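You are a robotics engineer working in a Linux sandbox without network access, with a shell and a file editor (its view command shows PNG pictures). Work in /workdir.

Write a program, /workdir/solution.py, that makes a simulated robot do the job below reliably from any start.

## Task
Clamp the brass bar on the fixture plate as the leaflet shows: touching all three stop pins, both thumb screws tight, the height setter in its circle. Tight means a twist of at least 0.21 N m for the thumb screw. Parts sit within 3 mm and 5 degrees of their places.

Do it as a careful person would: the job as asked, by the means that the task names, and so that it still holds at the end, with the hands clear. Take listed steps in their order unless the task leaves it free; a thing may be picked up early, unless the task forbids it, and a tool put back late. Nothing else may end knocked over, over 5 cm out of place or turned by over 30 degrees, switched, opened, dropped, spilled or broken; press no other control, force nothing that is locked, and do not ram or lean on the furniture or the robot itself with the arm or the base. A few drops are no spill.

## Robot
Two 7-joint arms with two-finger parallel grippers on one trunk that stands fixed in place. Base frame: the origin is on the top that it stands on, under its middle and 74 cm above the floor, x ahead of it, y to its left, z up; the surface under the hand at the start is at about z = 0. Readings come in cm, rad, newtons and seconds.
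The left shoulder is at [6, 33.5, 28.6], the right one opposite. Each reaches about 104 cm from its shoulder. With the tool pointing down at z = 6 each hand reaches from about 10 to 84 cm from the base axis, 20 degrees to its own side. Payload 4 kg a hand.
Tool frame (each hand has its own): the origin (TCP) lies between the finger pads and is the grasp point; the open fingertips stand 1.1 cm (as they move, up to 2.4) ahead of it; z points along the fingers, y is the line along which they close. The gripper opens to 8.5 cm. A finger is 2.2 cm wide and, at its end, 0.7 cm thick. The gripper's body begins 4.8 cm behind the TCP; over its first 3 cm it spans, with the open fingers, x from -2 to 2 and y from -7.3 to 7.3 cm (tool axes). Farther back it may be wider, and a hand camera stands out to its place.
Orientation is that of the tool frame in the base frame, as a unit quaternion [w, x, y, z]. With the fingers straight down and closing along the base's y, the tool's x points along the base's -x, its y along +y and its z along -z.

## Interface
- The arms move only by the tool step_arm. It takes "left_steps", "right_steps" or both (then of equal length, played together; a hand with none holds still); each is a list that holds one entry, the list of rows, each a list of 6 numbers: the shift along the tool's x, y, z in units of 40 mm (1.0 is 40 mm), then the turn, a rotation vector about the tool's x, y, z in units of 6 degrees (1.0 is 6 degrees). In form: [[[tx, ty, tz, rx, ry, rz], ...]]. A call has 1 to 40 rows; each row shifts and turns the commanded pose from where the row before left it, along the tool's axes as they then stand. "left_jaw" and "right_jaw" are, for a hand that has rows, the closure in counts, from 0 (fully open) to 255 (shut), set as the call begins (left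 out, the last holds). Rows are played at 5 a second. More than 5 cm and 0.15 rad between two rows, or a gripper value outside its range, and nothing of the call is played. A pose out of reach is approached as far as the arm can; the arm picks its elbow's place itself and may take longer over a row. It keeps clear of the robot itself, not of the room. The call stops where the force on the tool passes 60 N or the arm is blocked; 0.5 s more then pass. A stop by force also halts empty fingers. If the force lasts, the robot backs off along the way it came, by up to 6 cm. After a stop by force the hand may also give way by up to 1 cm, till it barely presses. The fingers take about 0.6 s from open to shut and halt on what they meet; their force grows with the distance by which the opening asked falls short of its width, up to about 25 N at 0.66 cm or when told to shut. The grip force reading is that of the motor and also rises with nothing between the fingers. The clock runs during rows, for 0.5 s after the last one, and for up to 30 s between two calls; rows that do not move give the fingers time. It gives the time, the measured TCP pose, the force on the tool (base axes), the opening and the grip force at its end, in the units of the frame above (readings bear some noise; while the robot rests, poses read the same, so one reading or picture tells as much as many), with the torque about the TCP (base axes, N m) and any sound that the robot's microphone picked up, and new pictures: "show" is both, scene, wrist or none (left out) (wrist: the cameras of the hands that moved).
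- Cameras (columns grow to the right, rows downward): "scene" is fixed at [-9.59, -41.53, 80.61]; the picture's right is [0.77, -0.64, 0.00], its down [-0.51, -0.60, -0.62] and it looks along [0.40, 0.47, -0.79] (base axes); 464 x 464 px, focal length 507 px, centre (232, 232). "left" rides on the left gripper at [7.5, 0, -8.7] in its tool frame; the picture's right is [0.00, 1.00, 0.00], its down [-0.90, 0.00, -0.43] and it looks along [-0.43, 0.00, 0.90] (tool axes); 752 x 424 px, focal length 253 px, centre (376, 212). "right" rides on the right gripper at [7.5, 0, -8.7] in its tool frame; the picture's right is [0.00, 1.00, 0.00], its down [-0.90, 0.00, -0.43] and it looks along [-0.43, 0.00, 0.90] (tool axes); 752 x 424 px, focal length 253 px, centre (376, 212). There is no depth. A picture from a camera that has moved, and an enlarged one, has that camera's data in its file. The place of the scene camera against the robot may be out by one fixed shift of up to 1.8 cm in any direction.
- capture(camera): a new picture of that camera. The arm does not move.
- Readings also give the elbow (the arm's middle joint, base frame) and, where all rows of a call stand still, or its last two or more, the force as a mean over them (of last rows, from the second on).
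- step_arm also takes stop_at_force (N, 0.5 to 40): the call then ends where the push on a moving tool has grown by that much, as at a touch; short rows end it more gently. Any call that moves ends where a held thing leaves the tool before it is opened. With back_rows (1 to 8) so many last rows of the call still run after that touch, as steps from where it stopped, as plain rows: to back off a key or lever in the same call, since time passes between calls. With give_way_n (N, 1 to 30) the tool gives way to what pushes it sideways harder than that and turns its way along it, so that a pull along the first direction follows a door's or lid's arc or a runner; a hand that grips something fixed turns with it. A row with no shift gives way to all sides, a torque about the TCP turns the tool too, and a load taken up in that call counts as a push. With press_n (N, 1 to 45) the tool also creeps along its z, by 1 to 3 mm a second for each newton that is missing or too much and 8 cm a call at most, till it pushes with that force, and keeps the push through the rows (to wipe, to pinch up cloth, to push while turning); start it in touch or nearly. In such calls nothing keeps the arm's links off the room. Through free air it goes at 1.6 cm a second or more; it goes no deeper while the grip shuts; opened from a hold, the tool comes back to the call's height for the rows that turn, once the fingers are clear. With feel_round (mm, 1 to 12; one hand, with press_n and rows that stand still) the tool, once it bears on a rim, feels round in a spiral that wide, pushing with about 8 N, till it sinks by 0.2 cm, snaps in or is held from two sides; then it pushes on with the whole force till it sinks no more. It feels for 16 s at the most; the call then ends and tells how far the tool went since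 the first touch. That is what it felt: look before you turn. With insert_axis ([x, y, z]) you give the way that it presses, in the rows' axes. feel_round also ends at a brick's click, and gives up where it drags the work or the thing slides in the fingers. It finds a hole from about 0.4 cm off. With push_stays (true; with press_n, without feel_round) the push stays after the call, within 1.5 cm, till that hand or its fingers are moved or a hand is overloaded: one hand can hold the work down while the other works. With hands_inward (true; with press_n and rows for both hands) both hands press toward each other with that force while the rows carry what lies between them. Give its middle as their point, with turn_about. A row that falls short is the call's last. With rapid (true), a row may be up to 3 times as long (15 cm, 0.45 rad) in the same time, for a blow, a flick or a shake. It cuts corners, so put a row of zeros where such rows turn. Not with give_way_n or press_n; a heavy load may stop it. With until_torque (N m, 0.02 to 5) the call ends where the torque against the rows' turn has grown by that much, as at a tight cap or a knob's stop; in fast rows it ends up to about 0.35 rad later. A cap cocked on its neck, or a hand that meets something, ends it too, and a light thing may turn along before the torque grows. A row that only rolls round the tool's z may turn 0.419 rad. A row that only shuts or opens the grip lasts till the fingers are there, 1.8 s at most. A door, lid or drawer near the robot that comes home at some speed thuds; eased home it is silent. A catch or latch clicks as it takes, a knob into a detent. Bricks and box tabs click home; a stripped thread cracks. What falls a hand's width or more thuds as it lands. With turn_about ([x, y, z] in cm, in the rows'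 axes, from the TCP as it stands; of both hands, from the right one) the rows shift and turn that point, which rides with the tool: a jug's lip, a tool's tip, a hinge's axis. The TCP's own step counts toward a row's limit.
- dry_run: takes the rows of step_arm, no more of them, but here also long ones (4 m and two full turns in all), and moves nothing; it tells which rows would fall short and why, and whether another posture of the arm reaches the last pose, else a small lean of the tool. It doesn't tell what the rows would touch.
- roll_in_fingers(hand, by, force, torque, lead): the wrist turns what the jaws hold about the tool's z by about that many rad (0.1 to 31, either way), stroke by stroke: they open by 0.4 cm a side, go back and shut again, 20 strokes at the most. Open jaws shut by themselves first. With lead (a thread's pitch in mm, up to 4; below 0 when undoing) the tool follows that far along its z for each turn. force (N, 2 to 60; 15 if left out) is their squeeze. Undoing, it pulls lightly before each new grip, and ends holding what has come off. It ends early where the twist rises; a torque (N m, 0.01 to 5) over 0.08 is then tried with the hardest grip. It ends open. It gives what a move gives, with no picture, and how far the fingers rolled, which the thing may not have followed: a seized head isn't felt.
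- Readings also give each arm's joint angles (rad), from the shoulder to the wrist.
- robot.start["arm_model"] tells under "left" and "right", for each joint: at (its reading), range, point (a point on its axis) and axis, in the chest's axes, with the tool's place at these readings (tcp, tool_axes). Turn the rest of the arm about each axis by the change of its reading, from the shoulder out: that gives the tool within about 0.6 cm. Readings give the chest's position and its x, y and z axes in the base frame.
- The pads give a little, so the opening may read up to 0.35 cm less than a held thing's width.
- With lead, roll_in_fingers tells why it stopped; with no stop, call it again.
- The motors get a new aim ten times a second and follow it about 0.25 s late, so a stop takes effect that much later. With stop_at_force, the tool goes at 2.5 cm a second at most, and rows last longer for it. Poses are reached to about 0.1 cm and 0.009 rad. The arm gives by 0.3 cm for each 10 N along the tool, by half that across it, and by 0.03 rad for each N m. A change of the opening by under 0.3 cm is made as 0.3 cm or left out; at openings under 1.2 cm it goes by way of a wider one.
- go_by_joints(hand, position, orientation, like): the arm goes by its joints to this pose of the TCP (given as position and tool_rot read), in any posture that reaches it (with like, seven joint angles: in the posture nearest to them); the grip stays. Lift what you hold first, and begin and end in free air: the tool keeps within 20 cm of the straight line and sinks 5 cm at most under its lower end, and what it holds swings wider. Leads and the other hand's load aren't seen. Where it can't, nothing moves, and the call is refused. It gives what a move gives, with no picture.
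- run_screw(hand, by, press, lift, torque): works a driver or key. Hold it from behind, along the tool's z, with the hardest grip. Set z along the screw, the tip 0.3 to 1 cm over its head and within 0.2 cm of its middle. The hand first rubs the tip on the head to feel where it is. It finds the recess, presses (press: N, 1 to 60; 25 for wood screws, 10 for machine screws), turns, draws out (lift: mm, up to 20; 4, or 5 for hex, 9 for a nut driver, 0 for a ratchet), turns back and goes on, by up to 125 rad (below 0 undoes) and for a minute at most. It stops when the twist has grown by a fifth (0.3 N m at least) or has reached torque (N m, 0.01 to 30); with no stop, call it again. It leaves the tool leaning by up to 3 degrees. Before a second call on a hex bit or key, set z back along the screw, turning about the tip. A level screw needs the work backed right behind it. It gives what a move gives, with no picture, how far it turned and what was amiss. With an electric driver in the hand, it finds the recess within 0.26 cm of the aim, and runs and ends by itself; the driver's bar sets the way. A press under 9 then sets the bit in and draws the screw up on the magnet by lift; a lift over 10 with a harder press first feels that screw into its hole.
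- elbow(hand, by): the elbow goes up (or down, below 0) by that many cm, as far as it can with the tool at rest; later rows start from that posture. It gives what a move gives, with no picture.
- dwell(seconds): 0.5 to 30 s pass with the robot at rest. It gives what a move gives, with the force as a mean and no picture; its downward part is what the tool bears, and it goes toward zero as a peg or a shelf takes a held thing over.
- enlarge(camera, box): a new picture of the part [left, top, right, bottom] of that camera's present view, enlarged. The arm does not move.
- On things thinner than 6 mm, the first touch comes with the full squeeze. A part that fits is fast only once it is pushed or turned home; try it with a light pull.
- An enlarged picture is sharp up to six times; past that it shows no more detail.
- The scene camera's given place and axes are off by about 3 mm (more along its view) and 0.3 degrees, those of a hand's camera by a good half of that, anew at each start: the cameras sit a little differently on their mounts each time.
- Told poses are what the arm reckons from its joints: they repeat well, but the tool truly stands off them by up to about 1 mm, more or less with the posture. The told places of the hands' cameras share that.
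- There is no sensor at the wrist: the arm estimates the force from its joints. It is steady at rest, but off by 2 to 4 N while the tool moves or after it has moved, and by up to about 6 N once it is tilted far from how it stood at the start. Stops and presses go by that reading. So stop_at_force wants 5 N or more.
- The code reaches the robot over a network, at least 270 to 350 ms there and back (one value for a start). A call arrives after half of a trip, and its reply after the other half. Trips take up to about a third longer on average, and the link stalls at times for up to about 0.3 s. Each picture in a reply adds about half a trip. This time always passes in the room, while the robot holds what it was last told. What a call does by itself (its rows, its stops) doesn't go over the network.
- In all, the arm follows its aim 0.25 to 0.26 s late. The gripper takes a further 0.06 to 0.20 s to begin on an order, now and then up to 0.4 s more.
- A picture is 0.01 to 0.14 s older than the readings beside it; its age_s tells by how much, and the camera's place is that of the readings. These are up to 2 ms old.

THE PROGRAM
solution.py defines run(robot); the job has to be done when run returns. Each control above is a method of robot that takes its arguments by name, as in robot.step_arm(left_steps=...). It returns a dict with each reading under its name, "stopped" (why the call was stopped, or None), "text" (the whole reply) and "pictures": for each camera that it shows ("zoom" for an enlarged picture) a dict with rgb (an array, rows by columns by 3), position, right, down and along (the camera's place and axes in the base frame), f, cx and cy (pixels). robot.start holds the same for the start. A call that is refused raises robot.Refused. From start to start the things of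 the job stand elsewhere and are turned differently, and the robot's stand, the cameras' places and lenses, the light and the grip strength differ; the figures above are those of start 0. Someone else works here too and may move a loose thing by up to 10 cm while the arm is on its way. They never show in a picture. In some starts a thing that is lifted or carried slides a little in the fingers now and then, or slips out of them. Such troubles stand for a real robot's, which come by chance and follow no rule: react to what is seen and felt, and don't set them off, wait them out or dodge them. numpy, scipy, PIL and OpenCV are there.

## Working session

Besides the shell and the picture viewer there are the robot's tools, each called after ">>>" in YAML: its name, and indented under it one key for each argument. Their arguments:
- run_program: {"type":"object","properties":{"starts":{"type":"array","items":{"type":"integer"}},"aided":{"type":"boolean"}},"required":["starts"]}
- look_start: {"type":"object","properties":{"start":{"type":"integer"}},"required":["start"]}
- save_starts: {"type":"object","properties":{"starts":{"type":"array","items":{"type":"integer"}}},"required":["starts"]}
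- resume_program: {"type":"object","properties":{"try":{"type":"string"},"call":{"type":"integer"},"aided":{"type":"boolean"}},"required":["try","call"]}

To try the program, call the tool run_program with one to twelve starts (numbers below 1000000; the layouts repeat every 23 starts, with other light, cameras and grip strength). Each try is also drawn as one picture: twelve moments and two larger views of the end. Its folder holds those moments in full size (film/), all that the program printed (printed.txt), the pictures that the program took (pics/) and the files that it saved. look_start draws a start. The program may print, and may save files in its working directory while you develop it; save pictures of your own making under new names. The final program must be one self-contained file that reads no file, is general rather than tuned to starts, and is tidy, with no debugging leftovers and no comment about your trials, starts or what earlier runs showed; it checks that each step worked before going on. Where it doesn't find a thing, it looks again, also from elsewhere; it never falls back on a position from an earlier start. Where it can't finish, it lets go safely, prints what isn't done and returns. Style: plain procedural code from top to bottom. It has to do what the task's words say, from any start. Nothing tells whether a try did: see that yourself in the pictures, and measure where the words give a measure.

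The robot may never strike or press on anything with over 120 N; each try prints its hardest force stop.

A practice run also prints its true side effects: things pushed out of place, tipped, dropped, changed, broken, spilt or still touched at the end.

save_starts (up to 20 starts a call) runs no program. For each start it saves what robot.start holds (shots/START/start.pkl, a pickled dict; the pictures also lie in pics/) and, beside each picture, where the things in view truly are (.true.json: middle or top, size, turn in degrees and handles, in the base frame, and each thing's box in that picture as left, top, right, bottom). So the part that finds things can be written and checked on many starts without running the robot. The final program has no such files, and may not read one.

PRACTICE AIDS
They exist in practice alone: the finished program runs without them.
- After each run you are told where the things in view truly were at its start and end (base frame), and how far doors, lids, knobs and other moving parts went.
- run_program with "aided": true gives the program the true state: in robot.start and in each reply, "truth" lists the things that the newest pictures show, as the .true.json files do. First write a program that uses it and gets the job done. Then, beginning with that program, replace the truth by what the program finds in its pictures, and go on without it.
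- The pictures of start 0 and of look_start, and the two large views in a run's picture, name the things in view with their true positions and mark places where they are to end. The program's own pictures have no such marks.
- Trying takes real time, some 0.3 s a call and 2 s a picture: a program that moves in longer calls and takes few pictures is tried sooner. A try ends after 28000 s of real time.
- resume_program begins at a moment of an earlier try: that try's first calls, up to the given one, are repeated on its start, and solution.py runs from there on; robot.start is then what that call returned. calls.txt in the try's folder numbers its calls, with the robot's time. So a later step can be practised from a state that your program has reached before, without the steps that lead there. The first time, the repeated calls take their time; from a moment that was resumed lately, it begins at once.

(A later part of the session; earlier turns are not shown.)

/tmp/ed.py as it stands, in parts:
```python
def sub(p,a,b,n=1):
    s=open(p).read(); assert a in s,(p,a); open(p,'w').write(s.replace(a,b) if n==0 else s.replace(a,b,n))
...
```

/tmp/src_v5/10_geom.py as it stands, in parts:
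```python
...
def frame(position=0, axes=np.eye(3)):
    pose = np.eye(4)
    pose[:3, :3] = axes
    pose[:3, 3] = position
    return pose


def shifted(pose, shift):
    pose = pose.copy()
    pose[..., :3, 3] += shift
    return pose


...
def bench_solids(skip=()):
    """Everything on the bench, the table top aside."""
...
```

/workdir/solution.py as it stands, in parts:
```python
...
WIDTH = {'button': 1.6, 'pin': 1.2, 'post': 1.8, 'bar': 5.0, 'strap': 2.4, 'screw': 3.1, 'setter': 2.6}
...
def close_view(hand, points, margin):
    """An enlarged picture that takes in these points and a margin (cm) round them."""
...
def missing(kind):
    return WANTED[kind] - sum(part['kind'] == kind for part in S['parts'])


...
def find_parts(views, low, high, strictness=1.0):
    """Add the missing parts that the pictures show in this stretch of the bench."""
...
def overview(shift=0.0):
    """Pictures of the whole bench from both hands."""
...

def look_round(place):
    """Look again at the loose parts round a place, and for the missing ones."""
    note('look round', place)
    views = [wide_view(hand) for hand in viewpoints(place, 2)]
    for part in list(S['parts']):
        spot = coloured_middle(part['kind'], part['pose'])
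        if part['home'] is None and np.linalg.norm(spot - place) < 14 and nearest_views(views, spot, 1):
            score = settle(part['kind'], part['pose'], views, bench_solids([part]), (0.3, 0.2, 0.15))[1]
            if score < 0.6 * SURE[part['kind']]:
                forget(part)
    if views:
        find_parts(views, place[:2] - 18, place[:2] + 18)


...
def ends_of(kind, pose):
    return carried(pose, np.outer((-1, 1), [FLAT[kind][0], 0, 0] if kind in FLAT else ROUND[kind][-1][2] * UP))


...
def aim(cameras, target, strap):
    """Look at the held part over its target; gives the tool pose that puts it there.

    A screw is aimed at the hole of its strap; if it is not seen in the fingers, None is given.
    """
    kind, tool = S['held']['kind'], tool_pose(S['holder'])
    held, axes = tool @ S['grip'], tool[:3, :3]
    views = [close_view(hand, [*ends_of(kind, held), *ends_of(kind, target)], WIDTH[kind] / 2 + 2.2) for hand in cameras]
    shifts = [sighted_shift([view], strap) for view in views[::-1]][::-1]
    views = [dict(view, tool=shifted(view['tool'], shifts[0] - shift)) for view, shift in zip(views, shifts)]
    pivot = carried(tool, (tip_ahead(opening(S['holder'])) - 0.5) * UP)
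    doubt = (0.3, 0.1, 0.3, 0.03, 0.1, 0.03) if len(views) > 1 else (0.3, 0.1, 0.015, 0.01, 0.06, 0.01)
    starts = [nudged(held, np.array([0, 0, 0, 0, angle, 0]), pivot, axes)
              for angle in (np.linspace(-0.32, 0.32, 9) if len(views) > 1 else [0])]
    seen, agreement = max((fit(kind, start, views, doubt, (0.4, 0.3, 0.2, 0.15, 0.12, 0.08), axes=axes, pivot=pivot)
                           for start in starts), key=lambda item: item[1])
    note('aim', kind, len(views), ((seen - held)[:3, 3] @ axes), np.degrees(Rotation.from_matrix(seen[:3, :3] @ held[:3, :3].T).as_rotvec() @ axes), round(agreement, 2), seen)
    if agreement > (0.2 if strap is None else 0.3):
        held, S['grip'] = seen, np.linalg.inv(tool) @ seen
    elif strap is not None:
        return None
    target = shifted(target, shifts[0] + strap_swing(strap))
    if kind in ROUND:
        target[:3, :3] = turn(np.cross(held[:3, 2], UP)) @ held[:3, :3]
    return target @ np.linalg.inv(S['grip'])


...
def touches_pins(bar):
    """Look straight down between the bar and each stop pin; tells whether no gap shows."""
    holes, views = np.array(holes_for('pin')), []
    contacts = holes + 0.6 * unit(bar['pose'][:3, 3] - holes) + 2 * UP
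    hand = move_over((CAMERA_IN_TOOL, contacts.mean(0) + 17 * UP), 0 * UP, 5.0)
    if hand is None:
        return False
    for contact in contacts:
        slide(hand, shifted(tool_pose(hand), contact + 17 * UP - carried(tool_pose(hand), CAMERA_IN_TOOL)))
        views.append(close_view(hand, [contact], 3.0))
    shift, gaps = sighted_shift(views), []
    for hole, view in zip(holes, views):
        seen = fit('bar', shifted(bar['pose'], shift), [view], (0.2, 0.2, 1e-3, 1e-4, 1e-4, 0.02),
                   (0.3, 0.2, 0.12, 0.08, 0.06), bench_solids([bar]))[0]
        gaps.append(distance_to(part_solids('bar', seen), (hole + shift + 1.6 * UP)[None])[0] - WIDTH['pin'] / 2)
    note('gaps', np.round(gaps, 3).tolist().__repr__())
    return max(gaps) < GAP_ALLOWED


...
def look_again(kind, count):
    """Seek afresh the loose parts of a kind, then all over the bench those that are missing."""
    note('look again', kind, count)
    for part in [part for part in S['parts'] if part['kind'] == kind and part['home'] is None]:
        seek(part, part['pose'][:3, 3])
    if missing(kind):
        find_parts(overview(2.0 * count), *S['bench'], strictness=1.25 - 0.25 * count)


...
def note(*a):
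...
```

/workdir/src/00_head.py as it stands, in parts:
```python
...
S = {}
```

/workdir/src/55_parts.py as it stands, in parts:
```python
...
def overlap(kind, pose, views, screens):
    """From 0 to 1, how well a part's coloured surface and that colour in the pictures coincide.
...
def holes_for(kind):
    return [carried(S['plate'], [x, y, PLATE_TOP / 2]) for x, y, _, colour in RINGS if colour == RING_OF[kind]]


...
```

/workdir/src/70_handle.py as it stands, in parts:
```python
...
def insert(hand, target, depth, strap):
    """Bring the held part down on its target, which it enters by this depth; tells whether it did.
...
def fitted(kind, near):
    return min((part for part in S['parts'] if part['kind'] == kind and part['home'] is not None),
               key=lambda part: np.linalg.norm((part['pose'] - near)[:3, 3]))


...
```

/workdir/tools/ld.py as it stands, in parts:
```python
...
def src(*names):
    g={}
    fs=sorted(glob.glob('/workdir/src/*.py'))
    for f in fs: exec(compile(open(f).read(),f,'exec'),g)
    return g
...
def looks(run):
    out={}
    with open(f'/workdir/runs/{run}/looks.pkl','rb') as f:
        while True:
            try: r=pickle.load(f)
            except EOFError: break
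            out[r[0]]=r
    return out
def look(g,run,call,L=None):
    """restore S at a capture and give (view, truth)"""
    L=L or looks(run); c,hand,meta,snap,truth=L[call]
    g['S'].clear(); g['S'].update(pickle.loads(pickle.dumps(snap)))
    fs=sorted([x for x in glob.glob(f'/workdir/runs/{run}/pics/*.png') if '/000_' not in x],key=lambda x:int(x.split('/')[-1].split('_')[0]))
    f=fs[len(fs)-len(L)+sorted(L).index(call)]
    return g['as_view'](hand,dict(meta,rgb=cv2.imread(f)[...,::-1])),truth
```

```bash
cd /workdir; cat /tmp/u23.py; cat tools/ld.py; grep -n -E "TESTDROP|stopped|forget|step |CRASH|look again" runs/031_start100/log.txt | cut -c1-170
```

```text
import sys,time; sys.path.insert(0,'tools')
from ld import *
import re
g=src(); g['note']=lambda *a:None; globals().update(g)
for run,kind in [x.split(':') for x in sys.argv[1:]]:
    run='030_start'+run
    L=looks(run); lines=open(f'runs/{run}/log.txt').read().splitlines()
    i=[i for i,l in enumerate(lines) if 'TESTDROP '+kind in l][0]; c=int(lines[i].split()[0])
    lr=next(x for x in lines[i:] if 'look round' in x); place=np.array([float(x) for x in re.findall(r'-?\d+\.\d+',lr.split('round')[1])])
    views=[look(g,run,k,L)[0] for k in [k for k in sorted(L) if k>c][:2]]; S['lost']={kind:place}
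    find_parts(views,place[:2]-18,place[:2]+18); part=S['parts'][-1]
    goal=[gl for k,gl in goals() if k==kind and not part_at(gl)][0]
    print(run,desc(part['kind'],part['pose']))
    for n in range(4):
        t0=time.time(); p,m=next_move(kind,goal)
        if m is None: print('   no move'); break
        print('   ',p['kind'],p is part,m['hand'],'pick',tdesc(m['pick']),'z%.2f'%m['pick'][2,3],'w%.2f'%m['width'],'place',tdesc(m['place']),'z%.2f'%m['place'][2,3],desc(p['kind'],m['target']),'final' if m['final'] else '','cramped' if m['cramped'] else '','%.0fs'%(time.time()-t0),flush=True)
        if m['final']: break
        p['pose']=m['target'] if not is_edgewise(p['kind'],m['target']) else resting_pose(p['kind'],m['target'][:2,3],0,0,heading(m['target'][:3,0]))
import pickle, glob, numpy as np, cv2, sys
def load(s):
    d = sorted(glob.glob(f'/workdir/runs/01[34]_start{s}/log.pkl'))[-1]
    start, log = pickle.load(open(d,'rb'))
    truth={}
    for r in [start]+[r for h,r in log]:
        for t in r.get('truth',[]): truth[(t['name'],tuple(t['centre']))]=t
    return start, log, list(truth.values())
def project(pic,P):
    d=np.asarray(P,float)-pic['position']; z=d@pic['along']
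    return np.stack([pic['cx']+pic['f']*(d@pic['right'])/z, pic['cy']+pic['f']*(d@pic['down'])/z],-1), z
def src(*names):
    g={}
    fs=sorted(glob.glob('/workdir/src/*.py'))
    for f in fs: exec(compile(open(f).read(),f,'exec'),g)
    return g
def setup(g,s):
    S=g['S']; S.clear(); st,log,truth=load(s)
    S.update(now=st,parts=[],held=None,fixed={},white={},mount={h:g['nominal_mount']() for h in g['SIDE']})
    views=[]
    for h,r in log:
        S['now']=r; views.append(g['as_view'](h,r['pictures'][h]))
    for h in g['SIDE']: g['balance_white'](h,views)
    return views,truth
def show(ims,cols,name='a'):
    ims=[np.ascontiguousarray(i) for i in ims]
    while len(ims)%cols: ims.append(ims[0]*0)
    cv2.imwrite(f'/workdir/view/{name}.png',np.vstack([np.hstack(ims[i:i+cols]) for i in range(0,len(ims),cols)])[...,::-1])
def u8(a): 
    a=np.clip(np.nan_to_num(a)*255,0,255).astype(np.uint8)[::-1,::-1]
    return a if a.ndim==3 and a.shape[2]==3 else np.dstack([a]*3)
NAMES={'rest button':'button','stop pin':'pin','heel post':'post','brass bar':'bar','clamp strap':'strap','thumb screw':'screw','height setter':'setter'}
def tparts(truth): return [dict(t,kind=NAMES[t['name']]) for t in truth if t['name'] in NAMES]
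def desc(kind,pose):
    tilt=np.degrees(np.arccos(np.clip(pose[2,2],-1,1)))
    v=pose[:3,0] if kind in('bar','strap') else -pose[:3,2]
    return '%s(%.1f,%.1f,%.1f) t%.0f y%.0f'%(kind,*pose[:3,3],tilt,np.degrees(np.arctan2(v[1],v[0])))
def crop(g,view,point,half=3.5,size=220,draw=()):
    c=g['pixels'](view,np.array(point,float)); sc=view['f']/((np.array(point)-g['camera'](view)[:3,3])@g['camera'](view)[:3,2])
    k=size/(2*half*sc); M=np.array([[k,0,size/2-k*(c[0]-.5)],[0,k,size/2-k*(c[1]-.5)]])
    im=cv2.warpAffine(view['rgb'],M,(size,size),flags=cv2.INTER_CUBIC)
    for kind,pose in draw:
        e=g['visible_edges'](kind,pose,view,[])
        for u in (g['pixels'](view,g['carried'](pose,e[0]))-c)*k+size/2:
            if 0<=u[0]<size and 0<=u[1]<size: im[int(u[1]),int(u[0])]=(0,255,0)
    return np.ascontiguousarray(im[::-1,::-1])
def true_pose(g,t):
    turn,frame,UP=g['turn'],g['frame'],g['UP']; k=t['kind']
    if k in g['FLAT']: return frame(t['centre'],turn(np.radians(t['yaw'])*UP))
    return frame(t['centre'],turn(np.radians(t['yaw']+180)*UP)@turn([0,np.radians(t['tilt']),0]))
def tdesc(tool):
    return '(%.0f,%.0f) y%.0f t%.0f'%(*tool[:2,3],np.degrees(np.arctan2(tool[1,0],tool[0,0])),np.degrees(np.arcsin(tool[2,0])))
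def wire(g,view,solids,point,half,size):
    im=crop(g,view,point,half,size)[::-1,::-1].copy()
    c=g['pixels'](view,np.array(point,float)); sc=view['f']/((np.array(point)-g['camera'](view)[:3,3])@g['camera'](view)[:3,2]); k=size/(2*half*sc)
    for pose,h,rd in solids:
        a=np.linspace(0,2*np.pi,40) if rd else np.pi/4+np.arange(5)*np.pi/2
        ring=np.stack([np.cos(a),np.sin(a)],1)*(1 if rd else 2**.5)
        for z in (-1,1):
            P=g['carried'](pose,np.column_stack([ring,0*a+z])*h)
            u=(g['pixels'](view,P)-c)*k+size/2
            if np.abs(u).max()<1e4: cv2.polylines(im,[u.astype(np.int32)],False,(0,255,0),1)
    return np.ascontiguousarray(im[::-1,::-1])
def looks(run):
    out={}
    with open(f'/workdir/runs/{run}/looks.pkl','rb') as f:
        while True:
            try: r=pickle.load(f)
            except EOFError: break
            out[r[0]]=r
    return out
def look(g,run,call,L=None):
    """restore S at a capture and give (view, truth)"""
    L=L or looks(run); c,hand,meta,snap,truth=L[call]
    g['S'].clear(); g['S'].update(pickle.loads(pickle.dumps(snap)))
    fs=sorted([x for x in glob.glob(f'/workdir/runs/{run}/pics/*.png') if '/000_' not in x],key=lambda x:int(x.split('/')[-1].split('_')[0]))
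    f=fs[len(fs)-len(L)+sorted(L).index(call)]
    return g['as_view'](hand,dict(meta,rgb=cv2.imread(f)[...,::-1])),truth
9:  46  163.9 step button
20:  63  194.4 step button
27:  74  214.1 forget button (9.31,17.73,1.10 t0 y0)
34:  88  242.9   stopped step_arm stopped in row 9 (right hand): the held thing left the tool; the commanded pose is now the measured one
36:  90  248.6 forget button (15.00,1.00,1.10 t0 y165)
53: 123  335.1 step button
75: 177  465.0 step pin
84: 190  490.8   stopped step_arm stopped in row 3 (right hand): the force on the tool changed by as much as was asked; the commanded pose now l
93: 200  507.5   stopped step_arm stopped in row 4 (right hand): the force on the tool changed by as much as was asked; the commanded pose now l
101: 208  526.6 step pin
112: 225  561.7 step pin
124: 251  612.7   stopped step_arm stopped in row 8 (right hand): the force on the tool changed by as much as was asked; the commanded pose now l
128: 254  618.5 step post
139: 271  647.4 step post
147: 286  683.0   stopped step_arm stopped in row 8 (left hand): the force on the tool changed by as much as was asked; the commanded pose now li
173: 305  707.0 step bar
177: 318  742.0   stopped step_arm stopped in row 8 (right hand): the force on the tool changed by as much as was asked; the commanded pose now l
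182: 332  771.8 TESTDROP bar [-0.08 1.85 -0.73]
183: 332  771.8 forget bar (15.12,0.94,0.60 t0 y135)
189: 349  814.3   stopped step_arm stopped in row 8 (right hand): the force on the tool changed by as much as was asked; the commanded pose now l
207: 383  874.5 step strap
211: 395  900.6 TESTDROP strap [1.08 0.64 0.43]
212: 395  900.6 forget strap (48.30,-49.84,0.60 t0 y-82)
226: 420  953.3   stopped step_arm stopped in row 5 (right hand): the force on the tool changed by as much as was asked; the commanded pose now l
234: 429  966.0 step strap
242: 444  999.9   stopped step_arm stopped in row 8 (right hand): the force on the tool changed by as much as was asked; the commanded pose now l
250: 451 1009.7 step screw
259: 486 1098.7   stopped go_by_joints stopped (left hand): the held thing left the tool; the commanded pose is now the measured one
260: 486 1101.7 forget screw (12.52,1.14,1.55 t90 y179)
274: 514 1204.1   stopped step_arm stopped in row 8 (left hand): the force on the tool changed by as much as was asked; the commanded pose now li
278: 517 1209.9 step screw
306: 581 1409.6   stopped roll_in_fingers the twist at the wrist rose to the torque asked for
310: 588 1550.4   stopped roll_in_fingers the twist at the wrist rose to the torque asked for
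314: 595 1638.3   stopped roll_in_fingers the twist at the wrist rose to the torque asked for
318: 602 1668.1   stopped roll_in_fingers the twist at the wrist rose to the torque asked for
322: 611 1691.1 step setter
326: 625 1730.0 TESTDROP setter [-2.06 -0.70 -1.56]
327: 625 1730.0 forget setter (12.34,-10.13,1.00 t0 y-0)
337: 642 1761.7   stopped step_arm stopped in row 6 (left hand): the force on the tool changed by as much as was asked; the commanded pose now li
```

```bash
cd /workdir; sed -n '173,206p;300,345p' runs/031_start100/log.txt | cut -c1-200; cat runs/031_start100/printed.txt | tail -5
```

```text
 305  707.0 step bar
 310  721.4 inspect bar (22.71,-46.17,0.60 t0 y-79) 1 [[(22.73,-46.25,0.60 t0 y-79) 0.36] [(22.73,-46.26,0.60 t0 y-79) 0.32]] TRUE [22.7, -46.3, 0.6] t0 y-79
 310  721.4 move bar right (22.78,-46.52,2.58 t165 y-79) (15.19,0.81,2.58 t165 y-45) False False
 313  729.4 grip True 5.02 [-0.05 -0.03 0.05]
 318  742.0   stopped step_arm stopped in row 8 (right hand): the force on the tool changed by as much as was asked; the commanded pose now l
 318  745.1 lower 0.05 [-1.00 -0.80 -1.00] 5.02
 323  753.0 inspect bar (15.00,1.00,0.60 t0 y135) 1 [[(15.12,0.94,0.60 t0 y135) 0.37] [(15.12,0.93,0.60 t0 y135) 0.33]] TRUE [15.1, 1.0, 0.6] t0 y-45
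 323  753.0 move bar right (15.12,0.94,2.37 t180 y-45) (30.95,-11.01,5.33 t180 y-90) True False
 326  760.9 grip True 5.02 [0.00 -0.02 0.06]
 332  771.8 TESTDROP bar [-0.08 1.85 -0.73]
 332  771.8 forget bar (15.12,0.94,0.60 t0 y135)
 332  771.8 look round [30.83 -9.10 0.00]
 336  779.7 tries bar [[(33.76,-7.31,3.27 t16 y82) 0.49] [(33.76,-7.31,3.28 t16 y82) 0.49] [(33.76,-7.31,3.27 t16 y82) 0.50]]
 342  796.5 inspect bar (33.76,-7.31,3.27 t16 y82) 2 [[(33.73,-7.36,3.30 t19 y172) 0.50] [(33.73,-7.36,3.30 t19 y172) 0.45]] TRUE [33.8, -7.3, 3.4] t19 y-98
 342  796.5 move bar right (33.53,-9.78,4.48 t165 y99) (12.57,0.87,2.44 t165 y17) False True
 345  804.2 grip True 5.17 [0.11 -0.06 0.03]
 349  814.3   stopped step_arm stopped in row 8 (right hand): the force on the tool changed by as much as was asked; the commanded pose now l
 349  817.1 lower 0.14 [-0.20 0.20 0.80] 5.09
 354  824.8 inspect bar (15.00,1.00,0.60 t0 y180) 1 [[(14.99,1.04,0.60 t0 y-175) 0.10] [(14.81,1.28,0.60 t0 y-163) 0.41]] TRUE [14.8, 1.3, 0.6] t0 y-163
 357  828.5 inspect bar (14.81,1.28,0.60 t0 y-163) 1 [[(14.75,1.29,0.60 t0 y-163) 0.44] [(14.75,1.29,0.60 t0 y-163) 0.40]] TRUE [14.8, 1.3, 0.6] t0 y-163
 357  828.5 move bar right (14.75,1.29,2.37 t180 y17) (30.95,-11.01,5.33 t180 y-90) True False
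 360  836.3 grip True 5.02 [-0.00 0.01 0.06]
 363  843.3 shift plate [0.03 0.01 -0.00] 0.00 0.60
 363  843.3 aim bar 1 [-0.04 -0.01 0.03] [0.28 0.36 0.12] 0.44 (30.98,-11.00,10.00 t0 y90) TRUE [31.0, -11.0, 10.0] t0 y90
 365  847.2 shift plate [0.01 0.00 0.00] 0.00 0.56
 365  847.2 aim bar 1 [-0.01 -0.01 0.03] [-0.04 0.04 -0.23] 0.52 (30.69,-11.17,4.21 t0 y90) TRUE [30.7, -11.2, 4.3] t0 y90
 367  850.7 lower -0.03 [1.00 0.70 -0.70] 5.02
 368  853.4 end push [30.71 -10.90 5.43] [-0.30 -7.80 -1.80] 5.02
 370  858.8 push [0.95 0.41 -0.12] [-8.70 1.20 3.00] 6.12
 371  860.8 drag [0.97 0.71 -0.20] [-6.10 -2.30 1.30] 6.12
 375  865.6 shift plate [-0.02 0.02 0.00] 0.10 0.56
 375  865.6 seated bar [0.18 0.02 -0.00] 1.30 0.54 TRUE [31.2, -11.0, 3.6] t0 y89
 383  874.5 shift plate [-0.00 -0.01 -0.00] 0.10 0.60
 383  874.5 gaps [-0.227, -0.051, -0.043]
 567 1340.7 shift plate [-0.05 0.03 -0.00] 0.00 0.56
 567 1340.7 seated screw [-0.05 -0.02 -0.00] 0.10 0.26 TRUE [31.0, -18.6, 5.0] t0 y93
 575 1350.0 shift plate [-0.05 0.03 -0.00] 0.00 0.60
 575 1350.0 gaps [-0.277, 0.023, 0.033]
 578 1354.1 shift strap [-0.05 -0.02 0.00] 0.10 0.47
 580 1409.6 twist 13 0.20 13.00 (30.89,-3.40,8.86 t180 y-160)
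 581 1409.6   stopped roll_in_fingers the twist at the wrist rose to the torque asked for
 581 1477.5 twist 13 0.20 12.08 (30.94,-3.40,8.61 t179 y-103)
 585 1483.9 shift strap [-0.01 -0.01 0.00] 0.60 0.47
 587 1550.4 twist 13 0.20 13.00 (30.93,-18.60,8.79 t179 y-100)
 588 1550.4   stopped roll_in_fingers the twist at the wrist rose to the torque asked for
 588 1620.8 twist 13 0.20 12.36 (30.96,-18.58,8.57 t179 y-53)
 592 1626.8 shift strap [0.01 -0.05 0.00] 0.20 0.46
 594 1638.3 twist 0.60 0.54 0.59 (30.90,-3.40,8.54 t180 y-34)
 595 1638.3   stopped roll_in_fingers the twist at the wrist rose to the torque asked for
 595 1650.4 twist 0.40 0.27 0.02 (30.91,-3.42,8.55 t180 y-36)
 599 1656.0 shift strap [-0.02 -0.03 -0.00] 0.10 0.46
 601 1668.1 twist 0.60 0.54 0.59 (30.97,-18.60,8.56 t180 y-109)
 602 1668.1   stopped roll_in_fingers the twist at the wrist rose to the torque asked for
 602 1680.1 twist 0.40 0.27 0.02 (30.94,-18.55,8.57 t180 y-110)
 611 1691.1 shift plate [-0.02 -0.03 0.00] 0.00 0.65
 611 1691.1 gaps [-0.32, -0.002, -0.061]
 611 1691.1 step setter
 616 1710.8 inspect setter (12.41,-9.99,1.00 t0 y-0) 1 [[(12.34,-10.13,1.00 t0 y-0) 0.30] [(12.35,-10.13,1.00 t0 y-0) 0.28]] TRUE [12.3, -10.1, 1.0] t0 y112
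 616 1710.8 move setter left (12.34,-10.13,3.20 t180 y-0) (31.00,-10.96,7.37 t180 y60) True False
 619 1718.0 grip True 2.58 [-0.00 -0.02 -0.04]
 625 1730.0 TESTDROP setter [-2.06 -0.70 -1.56]
 625 1730.0 forget setter (12.34,-10.13,1.00 t0 y-0)
 625 1730.0 look round [28.95 -11.58 0.00]
 629 1737.6 tries setter [[(28.43,-12.16,3.00 t0 y-0) 0.14] [(28.93,-11.62,5.20 t0 y-0) 0.17]]
 632 1744.7 inspect setter (28.93,-11.62,5.20 t0 y-0) 1 [[(28.92,-11.69,5.20 t0 y-0) 0.27] [(28.92,-11.69,5.20 t0 y-0) 0.23]] TRUE [28.9, -11.6, 5.2] t0 y172
 632 1744.7 move setter left (28.92,-11.69,7.40 t180 y-60) (31.00,-10.96,7.37 t180 y-60) True False
 635 1752.4 grip True 2.55 [0.03 -0.12 -0.07]
 638 1756.1 shift plate [0.00 -0.07 -0.00] 0.00 0.60
 638 1756.1 aim setter 1 [-0.07 0.03 0.01] [-0.03 0.49 -0.00] 0.38 (30.90,-10.85,11.78 t0 y120) TRUE [31.0, -10.7, 11.7] t1 y172
 640 1760.0 shift plate [0.03 -0.10 0.00] 0.00 0.64
 640 1760.0 aim setter 1 [0.05 -0.01 0.00] [-0.08 -2.22 -0.00] 0.36 (31.05,-11.06,5.77 t2 y120) TRUE [31.0, -10.9, 5.8] t1 y172
 642 1761.7   stopped step_arm stopped in row 6 (left hand): the force on the tool changed by as much as was asked; the commanded pose now li
 642 1764.1 lower 0.08 [1.00 -0.10 -0.70] 2.55
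 645 1767.5 shift plate [0.00 -0.03 -0.00] 0.00 0.60
 645 1767.5 seated setter [0.05 -0.04 -0.00] 0.00 0.23 TRUE [31.1, -11.0, 5.2] t0 y172
cpu 147
Done.
```

```bash
cd /workdir; awk '/step setter/{f=1} f' runs/031_start92/log.txt | cut -c1-190 | head -70
```

```text
 856 2221.8 step setter
 862 2241.1 inspect setter (8.58,-21.74,1.00 t0 y-0) 1 [[(8.42,-21.76,1.00 t0 y-0) 0.25] [(8.42,-21.76,1.00 t0 y-0) 0.24]] TRUE [8.5, -21.8, 1.0] t0 y27
 862 2241.1 move setter left (8.76,-21.67,3.41 t165 y15) (34.17,-17.70,3.41 t165 y60) False False
 865 2248.5 grip True 2.57 [0.00 0.00 0.03]
 869 2258.6 lower 0.03 [0.60 1.60 2.50] 2.57
 874 2266.0 inspect setter (34.00,-18.00,1.00 t0 y-120) 1 [[(33.99,-18.07,1.00 t0 y-120) 0.25] [(33.99,-18.07,1.00 t0 y-0) 0.24]] TRUE [34.0, -18.0, 1.0] t0 y72
 874 2266.0 move setter left (33.99,-18.07,3.20 t180 y60) (26.09,4.06,7.46 t180 y75) True False
 877 2273.4 grip True 2.57 [0.03 0.01 -0.00]
 883 2284.2 TESTDROP setter [0.47 0.18 0.24]
 883 2284.2 forget setter (33.99,-18.07,1.00 t0 y-120)
 883 2284.2 look round [26.54 4.26 0.00]
 887 2292.3 tries setter [[(26.63,4.27,5.30 t0 y0) 0.06] [(26.64,4.28,5.30 t0 y-0) 0.06]]
 887 2292.3 look again setter 1
 918 2385.7 tries setter []
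 918 2385.7 look again setter 2
 950 2488.3 tries setter []
 950 2488.3 look again setter 3
 982 2591.0 tries setter []
cpu 154
```

```bash
cd /workdir; awk '/step screw/{f=1} f' runs/031_start101/log.txt | grep -v -E " shift | aim " | cut -c1-200 | head -70
```

```text
 426  995.1 step screw
 432 1011.8 inspect screw (21.78,-53.41,1.55 t90 y-43) 2 [[(21.73,-53.65,1.55 t90 y-45) 0.11] [(21.73,-53.65,1.55 t90 y-45) 0.11] [(21.73,-53.65,1.55 t90 y-45) 0.11]] TRUE [21.7, -53.6, 1.6] t90 y-46
 432 1011.8 move screw right (20.28,-52.18,2.92 t165 y-45) (35.00,-3.34,2.92 t165 y-90) False False
 435 1023.4 grip True 3.07 [-0.03 -0.03 0.07]
 440 1038.8 lower 0.02 [-2.40 0.80 -0.40] 3.07
 442 1042.1 avoided left (35.00,-1.43,2.49 t120 y-90)
 449 1058.4 inspect screw (35.00,-5.40,1.55 t90 y-90) 2 [[(35.26,-5.36,1.55 t90 y-90) 0.14] [(35.25,-5.36,1.55 t90 y-90) 0.18]] TRUE [35.3, -5.3, 1.6] t90 y0
 449 1058.4 move screw right (35.25,-1.39,2.49 t120 y-90) (21.88,-18.85,8.97 t150 y-15) True False
 452 1066.9 grip True 3.01 [0.14 0.07 0.04]
 455 1079.7 watch left (20.46,7.56,18.69 t157 y30) 8.19
 464 1092.0   stopped step_arm stopped in row 4 (right hand): the force on the tool changed by as much as was asked; the commanded pose now l
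 464 1093.7 lower 1.07 [-0.10 1.50 -0.20] 3.01
 470 1098.5   stopped step_arm stopped in row 3 (right hand): the force on the tool changed by as much as was asked; the commanded pose now l
 470 1100.0 lower 1.05 [-1.20 2.20 -0.10] 3.01
 476 1105.0   stopped step_arm stopped in row 3 (right hand): the force on the tool changed by as much as was asked; the commanded pose now l
 476 1106.4 lower 1.08 [-1.70 -0.60 1.30] 3.01
 477 1106.4   stopped step_arm stopped in row 3 (right hand): it sank and bears again, or is held from two sides; the commanded pose is now t
 477 1113.6 feel [0.16 -0.08 -2.24]
 479 1116.0 lower 0.06 [-1.00 -0.50 1.30] 3.01
 482 1119.3 seated screw [-0.01 0.01 0.00] 0.00 0.26 TRUE [20.9, -18.6, 5.1] t4 y1
 482 1119.3 step screw
 482 1119.3 look again screw 1
 514 1215.9 tries screw [[(0.90,-20.31,1.13 t76 y-41) 0.21]]
 514 1215.9 avoided left (-1.81,-17.95,2.87 t130 y-41)
 514 1215.9 avoided right (-1.39,-18.32,3.11 t150 y139)
 514 1215.9 avoided right (0.56,-20.01,2.92 t150 y139)
 514 1215.9 avoided right (-1.48,-18.50,3.07 t150 y156)
 514 1215.9 avoided right (-1.01,-18.33,3.42 t163 y159)
 514 1215.9 avoided right (-1.01,-18.33,3.42 t163 y-21)
 514 1215.9 avoided right (0.44,-20.20,2.92 t150 y156)
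 514 1215.9 avoided right (-1.34,-18.19,3.46 t149 y-19)
 514 1215.9 look again screw 2
 514 1215.9 forget screw (0.90,-20.31,1.13 t76 y-41)
 514 1215.9 look round [0.90 -20.31 0.00]
 519 1261.1 tries screw [[(0.80,-20.40,1.13 t76 y-43) 0.28] [(12.38,-9.96,3.05 t0 y-0) 0.07] [(18.22,-5.40,3.55 t90 y-86) 0.06] [(17.31,-12.76,3.13 t76 y-62) 0.08] [(18.49,-3.89,3.13 t76 y-11) 0.07] [
 519 1261.1 avoided left (-1.85,-17.96,2.87 t130 y-43)
 519 1261.1 avoided right (-1.43,-18.34,3.11 t150 y137)
 519 1261.1 avoided right (0.47,-20.09,2.92 t150 y137)
 519 1261.1 avoided right (-1.53,-18.53,3.07 t150 y155)
 519 1261.1 avoided right (-1.06,-18.37,3.42 t163 y157)
 519 1261.1 avoided right (-1.06,-18.37,3.42 t163 y-23)
 525 1303.0 inspect screw (0.80,-20.40,1.13 t76 y-43) 2 [[(0.85,-20.41,1.13 t76 y-42) 0.19] [(0.85,-20.41,1.13 t76 y-42) 0.20]] TRUE [0.8, -20.3, 1.1] t76 y-31
 525 1303.0 move screw right (0.38,-20.29,2.92 t150 y155) (34.78,-4.90,2.92 t150 y107) False True
 527 1306.5   stopped step_arm stopped in row 12 (right hand): the force on the tool changed by as much as was asked; the commanded pose now 
 527 1309.7 grip False 2.01 [-1.22 0.62 2.65]
 529 1312.2 avoided right (0.38,-20.29,2.92 t150 y155)
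 529 1312.2 avoided right (-1.37,-18.26,3.46 t149 y-20)
 529 1312.2 avoided right (-1.71,-18.16,3.42 t163 y119)
 529 1312.2 avoided right (-1.71,-18.16,3.42 t163 y-61)
 529 1312.2 avoided right (-1.53,-18.45,3.46 t149 y-64)
 529 1312.2 avoided left (-1.75,-18.46,2.99 t140 y-25)
 529 1312.2 avoided right (-1.39,-17.95,3.38 t139 y-35)
 529 1312.2 avoided left (-1.84,-18.46,3.38 t139 y131)
 529 1312.2 avoided left (0.07,-19.72,2.67 t130 y-42)
 529 1312.2 look again screw 3
 529 1312.2 forget screw (0.85,-20.41,1.13 t76 y-42)
 529 1312.2 look round [0.85 -20.41 0.00]
 534 1331.0 tries screw [[(0.94,-20.22,1.13 t76 y-45) 0.28] [(12.30,-9.55,3.05 t0 y0) 0.06] [(20.42,-4.74,3.55 t90 y-42) 0.06] [(17.30,-12.78,3.13 t76 y-63) 0.08] [(18.57,-3.91,3.13 t76 y-11) 0.07] [(
 534 1331.0 avoided left (-1.61,-17.68,2.87 t130 y-45)
 534 1331.0 avoided right (-1.21,-18.08,3.11 t150 y135)
 534 1331.0 avoided right (0.62,-19.90,2.92 t150 y135)
 534 1331.0 avoided right (-1.31,-18.26,3.07 t150 y152)
 534 1331.0 avoided right (-0.83,-18.12,3.42 t163 y-25)
 534 1331.0 avoided right (-0.83,-18.12,3.42 t163 y155)
 534 1331.0 avoided right (0.49,-20.08,2.92 t150 y152)
 534 1331.0 avoided right (-1.15,-17.95,3.46 t149 y-23)
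cpu 253
```

```bash
cd /workdir; grep -n -E "screw|TESTDROP" runs/031_start101/log.txt | cut -c1-330 | head -12; ls runs/031_start101/; tail -5 runs/031_start101/printed.txt; python3 - <<'E'
import sys; sys.path.insert(0,'tools')
from ld import *
L=looks('031_start101')
seen=[]
for c in sorted(L):
    for t in L[c][4] or []:
        if t['name']=='thumb screw':
            k=(tuple(np.round(t['centre'],0)),round(t.get('tilt',0)))
            if k not in seen: seen.append(k); print(c,t['centre'],t.get('tilt'),t.get('yaw'))
E
```

```text
7:  32   91.7 tries screw [[(21.78,-53.41,1.55 t90 y-43) 0.24] [(8.69,-13.48,1.55 t90 y4) 0.19]]
155: 290  655.3 TESTDROP bar [-1.69 1.95 -0.21]
158: 294  662.9 forget screw (8.69,-13.48,1.55 t90 y4)
160: 294  662.9 tries screw []
189: 359  832.5 TESTDROP strap [2.21 -1.70 -1.24]
193: 363  841.2 tries screw []
229: 426  995.1 step screw
230: 432 1011.8 inspect screw (21.78,-53.41,1.55 t90 y-43) 2 [[(21.73,-53.65,1.55 t90 y-45) 0.11] [(21.73,-53.65,1.55 t90 y-45) 0.11] [(21.73,-53.65,1.55 t90 y-45) 0.11]] TRUE [21.7, -53.6, 1.6] t90 y-46
231: 432 1011.8 move screw right (20.28,-52.18,2.92 t165 y-45) (35.00,-3.34,2.92 t165 y-90) False False
235: 449 1058.4 inspect screw (35.00,-5.40,1.55 t90 y-90) 2 [[(35.26,-5.36,1.55 t90 y-90) 0.14] [(35.25,-5.36,1.55 t90 y-90) 0.18]] TRUE [35.3, -5.3, 1.6] t90 y0
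236: 449 1058.4 move screw right (35.25,-1.39,2.49 t120 y-90) (21.88,-18.85,8.97 t150 y-15) True False
241: 458 1085.3 aim screw 2 [0.09 -0.01 -0.09] [0.71 5.15 -0.45] 0.35 (21.13,-18.62,11.42 t5 y165) TRUE [20.9, -18.6, 11.4] t1 y0
S_107.pkl
S_124.pkl
S_155.pkl
S_172.pkl
S_189.pkl
S_218.pkl
S_235.pkl
S_278.pkl
S_347.pkl
S_389.pkl
S_426.pkl
S_46.pkl
S_482.pkl
calls.txt
film
film.png
log.txt
looks.pkl
pics
printed.txt
solution.py
Not done: 1 x screw not fitted; 1 x setter not fitted; the thumb screws are not tightened.
4 [8.6, -13.6, 1.6] 90 5.0
4 [21.7, -53.6, 1.6] 90 -46.0
292 [0.8, -20.3, 1.1] 76 -31.0
446 [35.3, -5.3, 1.6] 90 0.0
457 [20.9, -18.6, 11.4] 1 0.0
460 [20.8, -18.5, 9.2] 5 0.0
466 [20.7, -18.6, 9.2] 6 0.0
472 [20.8, -18.5, 9.3] 6 0.0
482 [20.9, -18.6, 5.1] 4 1.0
```

View /workdir/runs/031_start101/film.png

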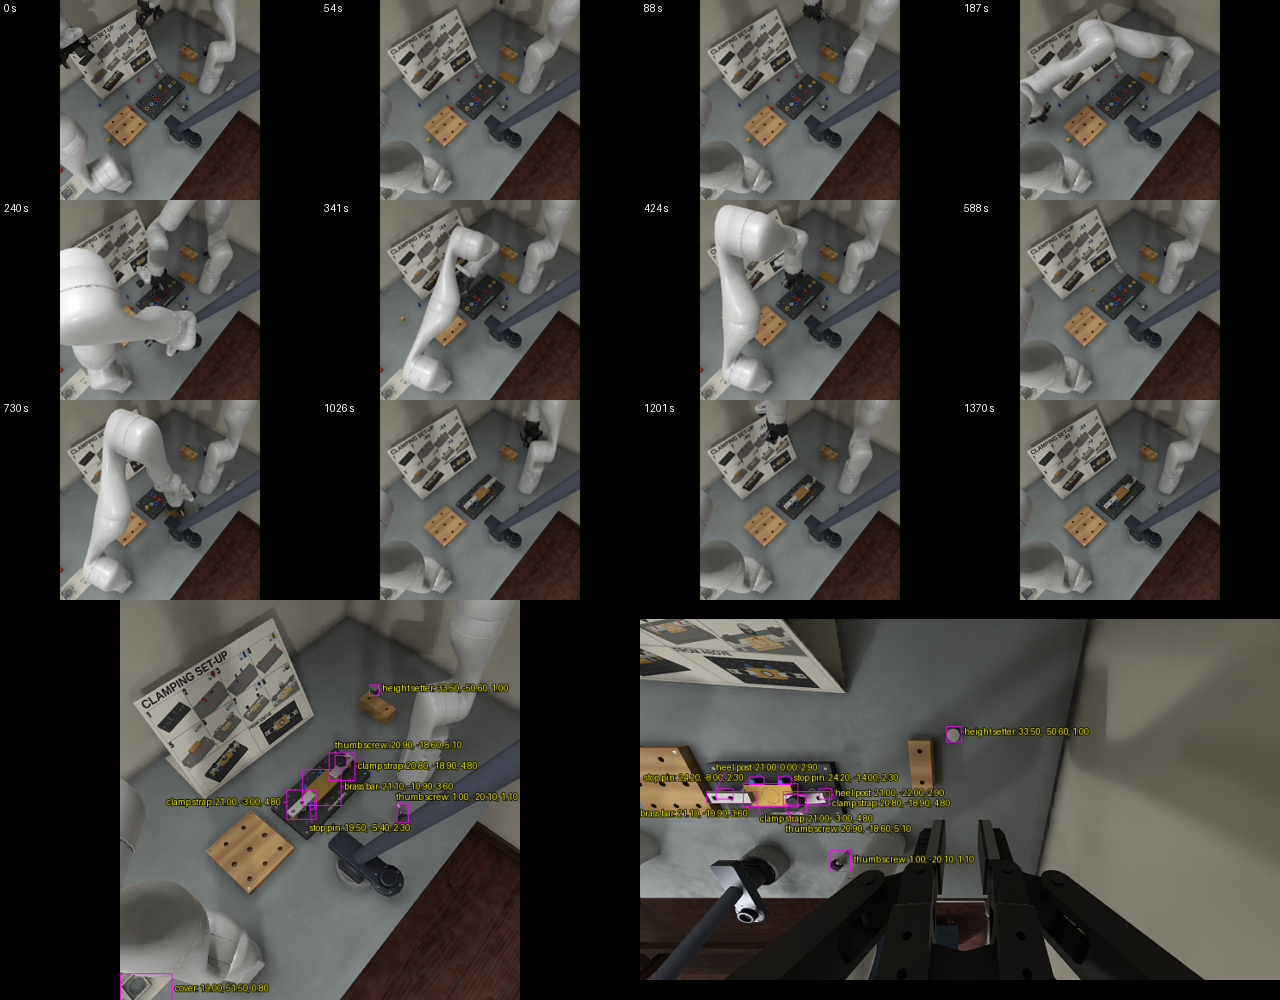

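```bash
cd /workdir; cat runs/02[5-9]_start*/log.txt runs/03[01]_start*/log.txt 2>/dev/null | grep " gaps " | python3 -c "
import sys,re,numpy as np
a=np.array([[float(x) for x in re.findall(r'-?\d+\.\d+',l.split('gaps')[1])] for l in sys.stdin])
print(len(a)); print(np.sort(a.min(1))[:12]); print(np.sort(a.max(1))[-25:])"; cat /tmp/ed.py; cat build.sh
```

```text
168
[-0.513 -0.379 -0.337 -0.332 -0.32  -0.294 -0.277 -0.229 -0.227 -0.188
 -0.17  -0.146]
[0.01  0.011 0.014 0.014 0.021 0.022 0.022 0.023 0.023 0.025 0.026 0.033
 0.039 0.046 0.054 0.059 0.072 0.098 0.108 0.109 0.124 0.171 0.189 0.189
 0.225]
def sub(p,a,b,n=1):
    s=open(p).read(); assert a in s,(p,a); open(p,'w').write(s.replace(a,b) if n==0 else s.replace(a,b,n))
def between(p,a,b,new):
    s=open(p).read(); i=s.index(a); j=s.index(b,i) if b else len(s); open(p,'w').write(s[:i]+new+s[j:])
G='src/10_geom.py'; M='src/20_motion.py'; F='src/40_fit.py'; V='src/50_survey.py'; P='src/55_parts.py'; PL='src/60_plan.py'; H='src/70_handle.py'; C='src/80_clamp.py'; R='src/90_run.py'; HD='src/00_head.py'
#!/bin/bash
# build.sh final | build.sh dev [extra.py]
cd /workdir
if [ "$1" = final ]; then cat src/*.py | grep -v '^ *note(' > solution.py; else cat src/*.py tools/dev.py $2 > solution.py; fi
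python3 -m py_compile solution.py && wc -l solution.py
```

```bash
cd /workdir; grep " gaps " runs/02[5-9]_start*/log.txt runs/03[01]_start*/log.txt | python3 -c "
import sys,re,numpy as np
for l in sys.stdin:
    a=[float(x) for x in re.findall(r'-?\d+\.\d+',l.split('gaps')[1])]
    if min(a)<-0.11 or max(a)>0.035: print(l.strip().replace('/log.txt',''))"
```

```text
runs/025_start38: 259  559.3 gaps [-0.048, -0.188, -0.071]
runs/025_start45: 256  515.0 gaps [-0.17, -0.123, -0.099]
runs/027_start56: 510 1417.0 gaps [-0.238, -0.294, 0.189]
runs/027_start56: 564 1621.9 gaps [-0.296, -0.332, 0.072]
runs/027_start56: 584 1686.7 gaps [-0.005, -0.012, 0.039]
runs/027_start56: 618 1816.3 gaps [-0.203, -0.229, 0.025]
runs/027_start59: 543 1475.1 gaps [0.009, 0.01, -0.379]
runs/028_start73: 248  559.6 gaps [-0.064, -0.062, 0.054]
runs/028_start75: 308  713.9 gaps [-0.123, -0.048, -0.083]
runs/028_start77: 415  970.7 gaps [-0.081, -0.118, -0.037]
runs/028_start77: 572 1335.1 gaps [-0.052, -0.075, 0.059]
runs/028_start81: 261  574.6 gaps [-0.02, 0.046, -0.024]
runs/028_start81: 281  608.7 gaps [0.096, 0.098, 0.022]
runs/029_start84: 306  685.4 gaps [-0.164, -0.129, -0.513]
runs/029_start84: 469 1071.8 gaps [0.189, 0.159, -0.337]
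runs/029_start85: 517 1342.5 gaps [-0.019, -0.048, -0.133]
runs/029_start86: 650 1740.8 gaps [0.061, 0.041, 0.109]
runs/030_start90: 596 1569.1 gaps [-0.001, 0.225, 0.033]
runs/030_start97: 611 1585.4 gaps [0.171, 0.063, 0.148]
runs/031_start100: 383  874.5 gaps [-0.227, -0.051, -0.043]
runs/031_start100: 575 1350.0 gaps [-0.277, 0.023, 0.033]
runs/031_start100: 611 1691.1 gaps [-0.32, -0.002, -0.061]
runs/031_start90: 504 1200.3 gaps [-0.067, -0.032, -0.146]
runs/031_start91: 298  608.0 gaps [-0.129, -0.064, -0.071]
runs/031_start92: 800 1838.3 gaps [0.108, -0.003, -0.035]
runs/031_start93: 246  526.4 gaps [-0.118, -0.087, -0.053]
runs/031_start93: 434  961.0 gaps [0.041, 0.124, -0.01]
```

```bash
cd /workdir; cp -r src /tmp/src_v6; cat > /tmp/u30.py <<'E'
import sys,time,glob; sys.path.insert(0,'tools')
from ld import *
g=src(); g['note']=lambda *a:None; globals().update(g)
for run in sys.argv[1:]:
    L=looks(run); lines=open(f'runs/{run}/log.txt').read().splitlines()
    for l in lines:
        if ' gaps ' not in l: continue
        c=int(l.split()[0]); ks=[k for k in sorted(L) if k<=c][-3:]
        out=[]
        for i,k in enumerate(ks):
            v,t=look(g,run,k,L); S.setdefault('lost',{})
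            hole=holes_for('pin')[i]
            pin=fitted('pin',frame(hole))
            out.append(round(overlap('pin',shifted(pin['pose'],S['shift'][v['hand']]),[v],bench_solids([pin])),2))
        print(run,c,out)
E
python3 /tmp/u30.py $(cd runs; ls -d 028_* 031_*) 2>&1 | awk '{printf "%s %s %s %s %s | ", substr($1,10),$2,$3,$4,$5} END{print ""}'
```

```text
70 304 [np.float64(0.86), np.float64(0.81), np.float64(0.96)] | 70 445 [np.float64(0.83), np.float64(0.97), np.float64(0.63)] | 70 482 [np.float64(0.91), np.float64(0.91), np.float64(0.68)] | 71 258 [np.float64(0.82), np.float64(0.92), np.float64(0.85)] | 71 387 [np.float64(0.76), np.float64(0.81), np.float64(0.84)] | 71 424 [np.float64(0.93), np.float64(0.98), np.float64(0.71)] | 72 254 [np.float64(0.78), np.float64(0.81), np.float64(0.89)] | 72 413 [np.float64(0.93), np.float64(0.86), np.float64(0.87)] | 72 449 [np.float64(0.84), np.float64(0.95), np.float64(0.86)] | 73 248 [np.float64(0.9), np.float64(0.86), np.float64(0.9)] | 73 268 [np.float64(0.9), np.float64(0.88), np.float64(0.92)] | 73 413 [np.float64(0.94), np.float64(0.98), np.float64(0.9)] | 73 449 [np.float64(1.0), np.float64(0.99), np.float64(0.94)] | 74 270 [np.float64(0.88), np.float64(0.94), np.float64(0.88)] | 74 412 [np.float64(0.97), np.float64(1.0), np.float64(0.96)] | 74 448 [np.float64(0.96), np.float64(0.98), np.float64(0.96)] | 75 308 [np.float64(0.88), np.float64(0.97), np.float64(0.91)] | 76 272 [np.float64(0.97), np.float64(0.93), np.float64(0.93)] | 76 409 [np.float64(0.89), np.float64(0.97), np.float64(0.82)] | 76 445 [np.float64(0.95), np.float64(0.97), np.float64(0.92)] | 77 415 [np.float64(1.0), np.float64(0.99), np.float64(0.88)] | 77 572 [np.float64(0.87), np.float64(0.89), np.float64(0.99)] | 77 592 [np.float64(0.84), np.float64(0.87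), np.float64(0.9)] | 77 628 [np.float64(0.88), np.float64(0.85), np.float64(0.76)] | 78 310 [np.float64(0.88), np.float64(0.96), np.float64(0.87)] | 78 473 [np.float64(0.97), np.float64(1.0), np.float64(0.94)] | 78 509 [np.float64(1.0), np.float64(1.0), np.float64(0.87)] | 79 301 [np.float64(0.88), np.float64(0.91), np.float64(0.94)] | 79 453 [np.float64(0.9), np.float64(0.98), np.float64(0.86)] | 79 489 [np.float64(0.9), np.float64(0.97), np.float64(0.88)] | 80 266 [np.float64(0.71), np.float64(0.69), np.float64(0.78)] | 80 382 [np.float64(0.79), np.float64(0.84), np.float64(0.86)] | 80 419 [np.float64(0.85), np.float64(0.82), np.float64(0.68)] | 81 261 [np.float64(0.88), np.float64(0.97), np.float64(0.94)] | 81 281 [np.float64(0.84), np.float64(0.85), np.float64(0.85)] | 81 301 [np.float64(0.94), np.float64(1.0), np.float64(1.0)] | 81 514 [np.float64(0.91), np.float64(0.98), np.float64(0.9)] | 81 550 [np.float64(0.9), np.float64(0.97), np.float64(0.96)] | 100 383 [np.float64(0.0), np.float64(0.97), np.float64(0.97)] | 100 575 [np.float64(0.0), np.float64(1.0), np.float64(0.97)] | 100 611 [np.float64(0.0), np.float64(1.0), np.float64(0.84)] | 101 347 [np.float64(0.87), np.float64(0.87), np.float64(0.92)] | 102 365 [np.float64(0.87), np.float64(0.84), np.float64(0.67)] | 102 586 [np.float64(0.92), np.float64(0.94), np.float64(0.89)] | 102 622 [np.float64(0.96), np.float64(0.93), np.float64(0.84)] | 90 318 [np.float64(0.81), np.float64(0.84), np.float64(0.84)] | 90 504 [np.float64(0.93), np.float64(0.94), np.float64(0.77)] | 90 540 [np.float64(0.94), np.float64(1.0), np.float64(0.92)] | 91 298 [np.float64(0.81), np.float64(0.88), np.float64(0.8)] | 91 440 [np.float64(0.87), np.float64(0.9), np.float64(0.87)] | 91 476 [np.float64(0.94), np.float64(1.0), np.float64(0.92)]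 | 92 351 [np.float64(0.92), np.float64(0.97), np.float64(0.94)] | 92 800 [np.float64(1.0), np.float64(1.0), np.float64(0.79)] | 92 820 [np.float64(0.83), np.float64(0.84), np.float64(0.82)] | 92 856 [np.float64(0.9), np.float64(0.88), np.float64(0.84)] | 93 246 [np.float64(0.86), np.float64(0.96), np.float64(0.81)] | 93 434 [np.float64(0.9), np.float64(0.91), np.float64(0.86)] | 93 454 [np.float64(0.91), np.float64(0.87), np.float64(0.92)] | 93 490 [np.float64(0.91), np.float64(0.97), np.float64(0.93)] | 95 369 [np.float64(0.81), np.float64(0.88), np.float64(0.81)] | 95 861 [np.float64(0.91), np.float64(0.99), np.float64(0.71)] | 95 897 [np.float64(0.9), np.float64(0.91), np.float64(0.79)] | 96 316 [np.float64(0.89), np.float64(0.88), np.float64(0.86)] | 99 365 [np.float64(0.81), np.float64(0.84), np.float64(0.78)] | 99 528 [np.float64(0.94), np.float64(0.94), np.float64(0.89)] | 99 564 [np.float64(0.99), np.float64(0.96), np.float64(0.98)] | 
```

```bash
cd /workdir; python3 - <<'E'
exec(open('/tmp/ed.py').read())
sub(H,'''    """Look straight down between the bar and each stop pin; tells whether no gap shows."""''','''    """Look straight down between the bar and each stop pin; tells whether all pins stand and no gap shows."""''')
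sub(H,'''    for hole, view in zip(holes, views):
        seen =''','''    for hole, view in zip(holes, views):
        pin = fitted('pin', frame(hole))
        if overlap('pin', shifted(pin['pose'], shift), [view], bench_solids([pin])) < 0.2:
            return False
        seen =''')
sub(P,'def look_round(place):','def look_round(place, strictness=1.0):')
sub(P,'find_parts(views, place[:2] - 18, place[:2] + 18)','find_parts(views, place[:2] - 18, place[:2] + 18, strictness)')
sub(H,'''    """Seek afresh the loose parts of a kind, then all over the bench those that are missing."""
    note('look again', kind, count)
''','''    """Seek afresh the loose parts of a kind, then the missing ones where one was lost and all over the bench."""
    note('look again', kind, count)
    strictness = 1.25 - 0.25 * count
''')
sub(H,'''    if missing(kind):
        find_parts(overview(2.0 * count), *S['bench'], strictness=1.25 - 0.25 * count)''','''    if missing(kind) and kind in S['lost']:
        look_round(S['lost'][kind], strictness)
    if missing(kind):
        find_parts(overview(2.0 * count), *S['bench'], strictness)''')
sub(H,'''    views = [close_view(hand, [*ends_of(kind, held), *ends_of(kind, target)], WIDTH[kind] / 2 + 2.2) for hand in cameras]
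''','''    scope = [*ends_of(kind, held), *ends_of(kind, target)], WIDTH[kind] / 2 + 2.2
    views = [close_view(hand, *scope) for hand in cameras]
''')
E
./build.sh final; awk 'length>120{print FILENAME": "FNR": "length}' solution.py; python3 -m pyflakes solution.py 2>&1 | head; grep -n -i -E "note|truth|debug|test|trial|open\(|pickle|print" solution.py; python3 - <<'E'
import ast,re
s=open('/workdir/solution.py').read(); t=ast.parse(s)
for n in t.body:
    names=[n.name] if isinstance(n,ast.FunctionDef) else [x.id for tg in getattr(n,'targets',[]) for x in ast.walk(tg) if isinstance(x,ast.Name)]
    for name in names:
        if len(re.findall(r'\b'+name+r'\b',s))<2: print('unused',name)
for f in [n for n in ast.walk(t) if isinstance(n,ast.FunctionDef)]:
    st={x.id for x in ast.walk(f) if isinstance(x,ast.Name) and isinstance(x.ctx,ast.Store)}|{a.arg for a in f.args.args}
    ld={x.id for x in ast.walk(f) if isinstance(x,ast.Name) and isinstance(x.ctx,ast.Load)}
    if st-ld-{'_'}: print(f.name,st-ld-{'_'})
E
```

```text
2070 solution.py
python3.13: No module named pyflakes
1109:        footprint = [box(S['plate'], (*FLAT['plate'][:2], 50))]
1110:        blobs[1:, distance_to(footprint + S['fixed'].get('tray', []), np.dstack([grid, 0 * blobs[0] + 1])) > -1.0] = 0
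1111:        blobs[0, distance_to(footprint, np.dstack([grid, 0 * blobs[0]])) < 1.0] = 0
1989:    """Give a screw a hard last stroke, then test that it holds the torque."""
2070:    print('Not done: ' + '; '.join(undone) + '.' if undone else 'Done.')
```

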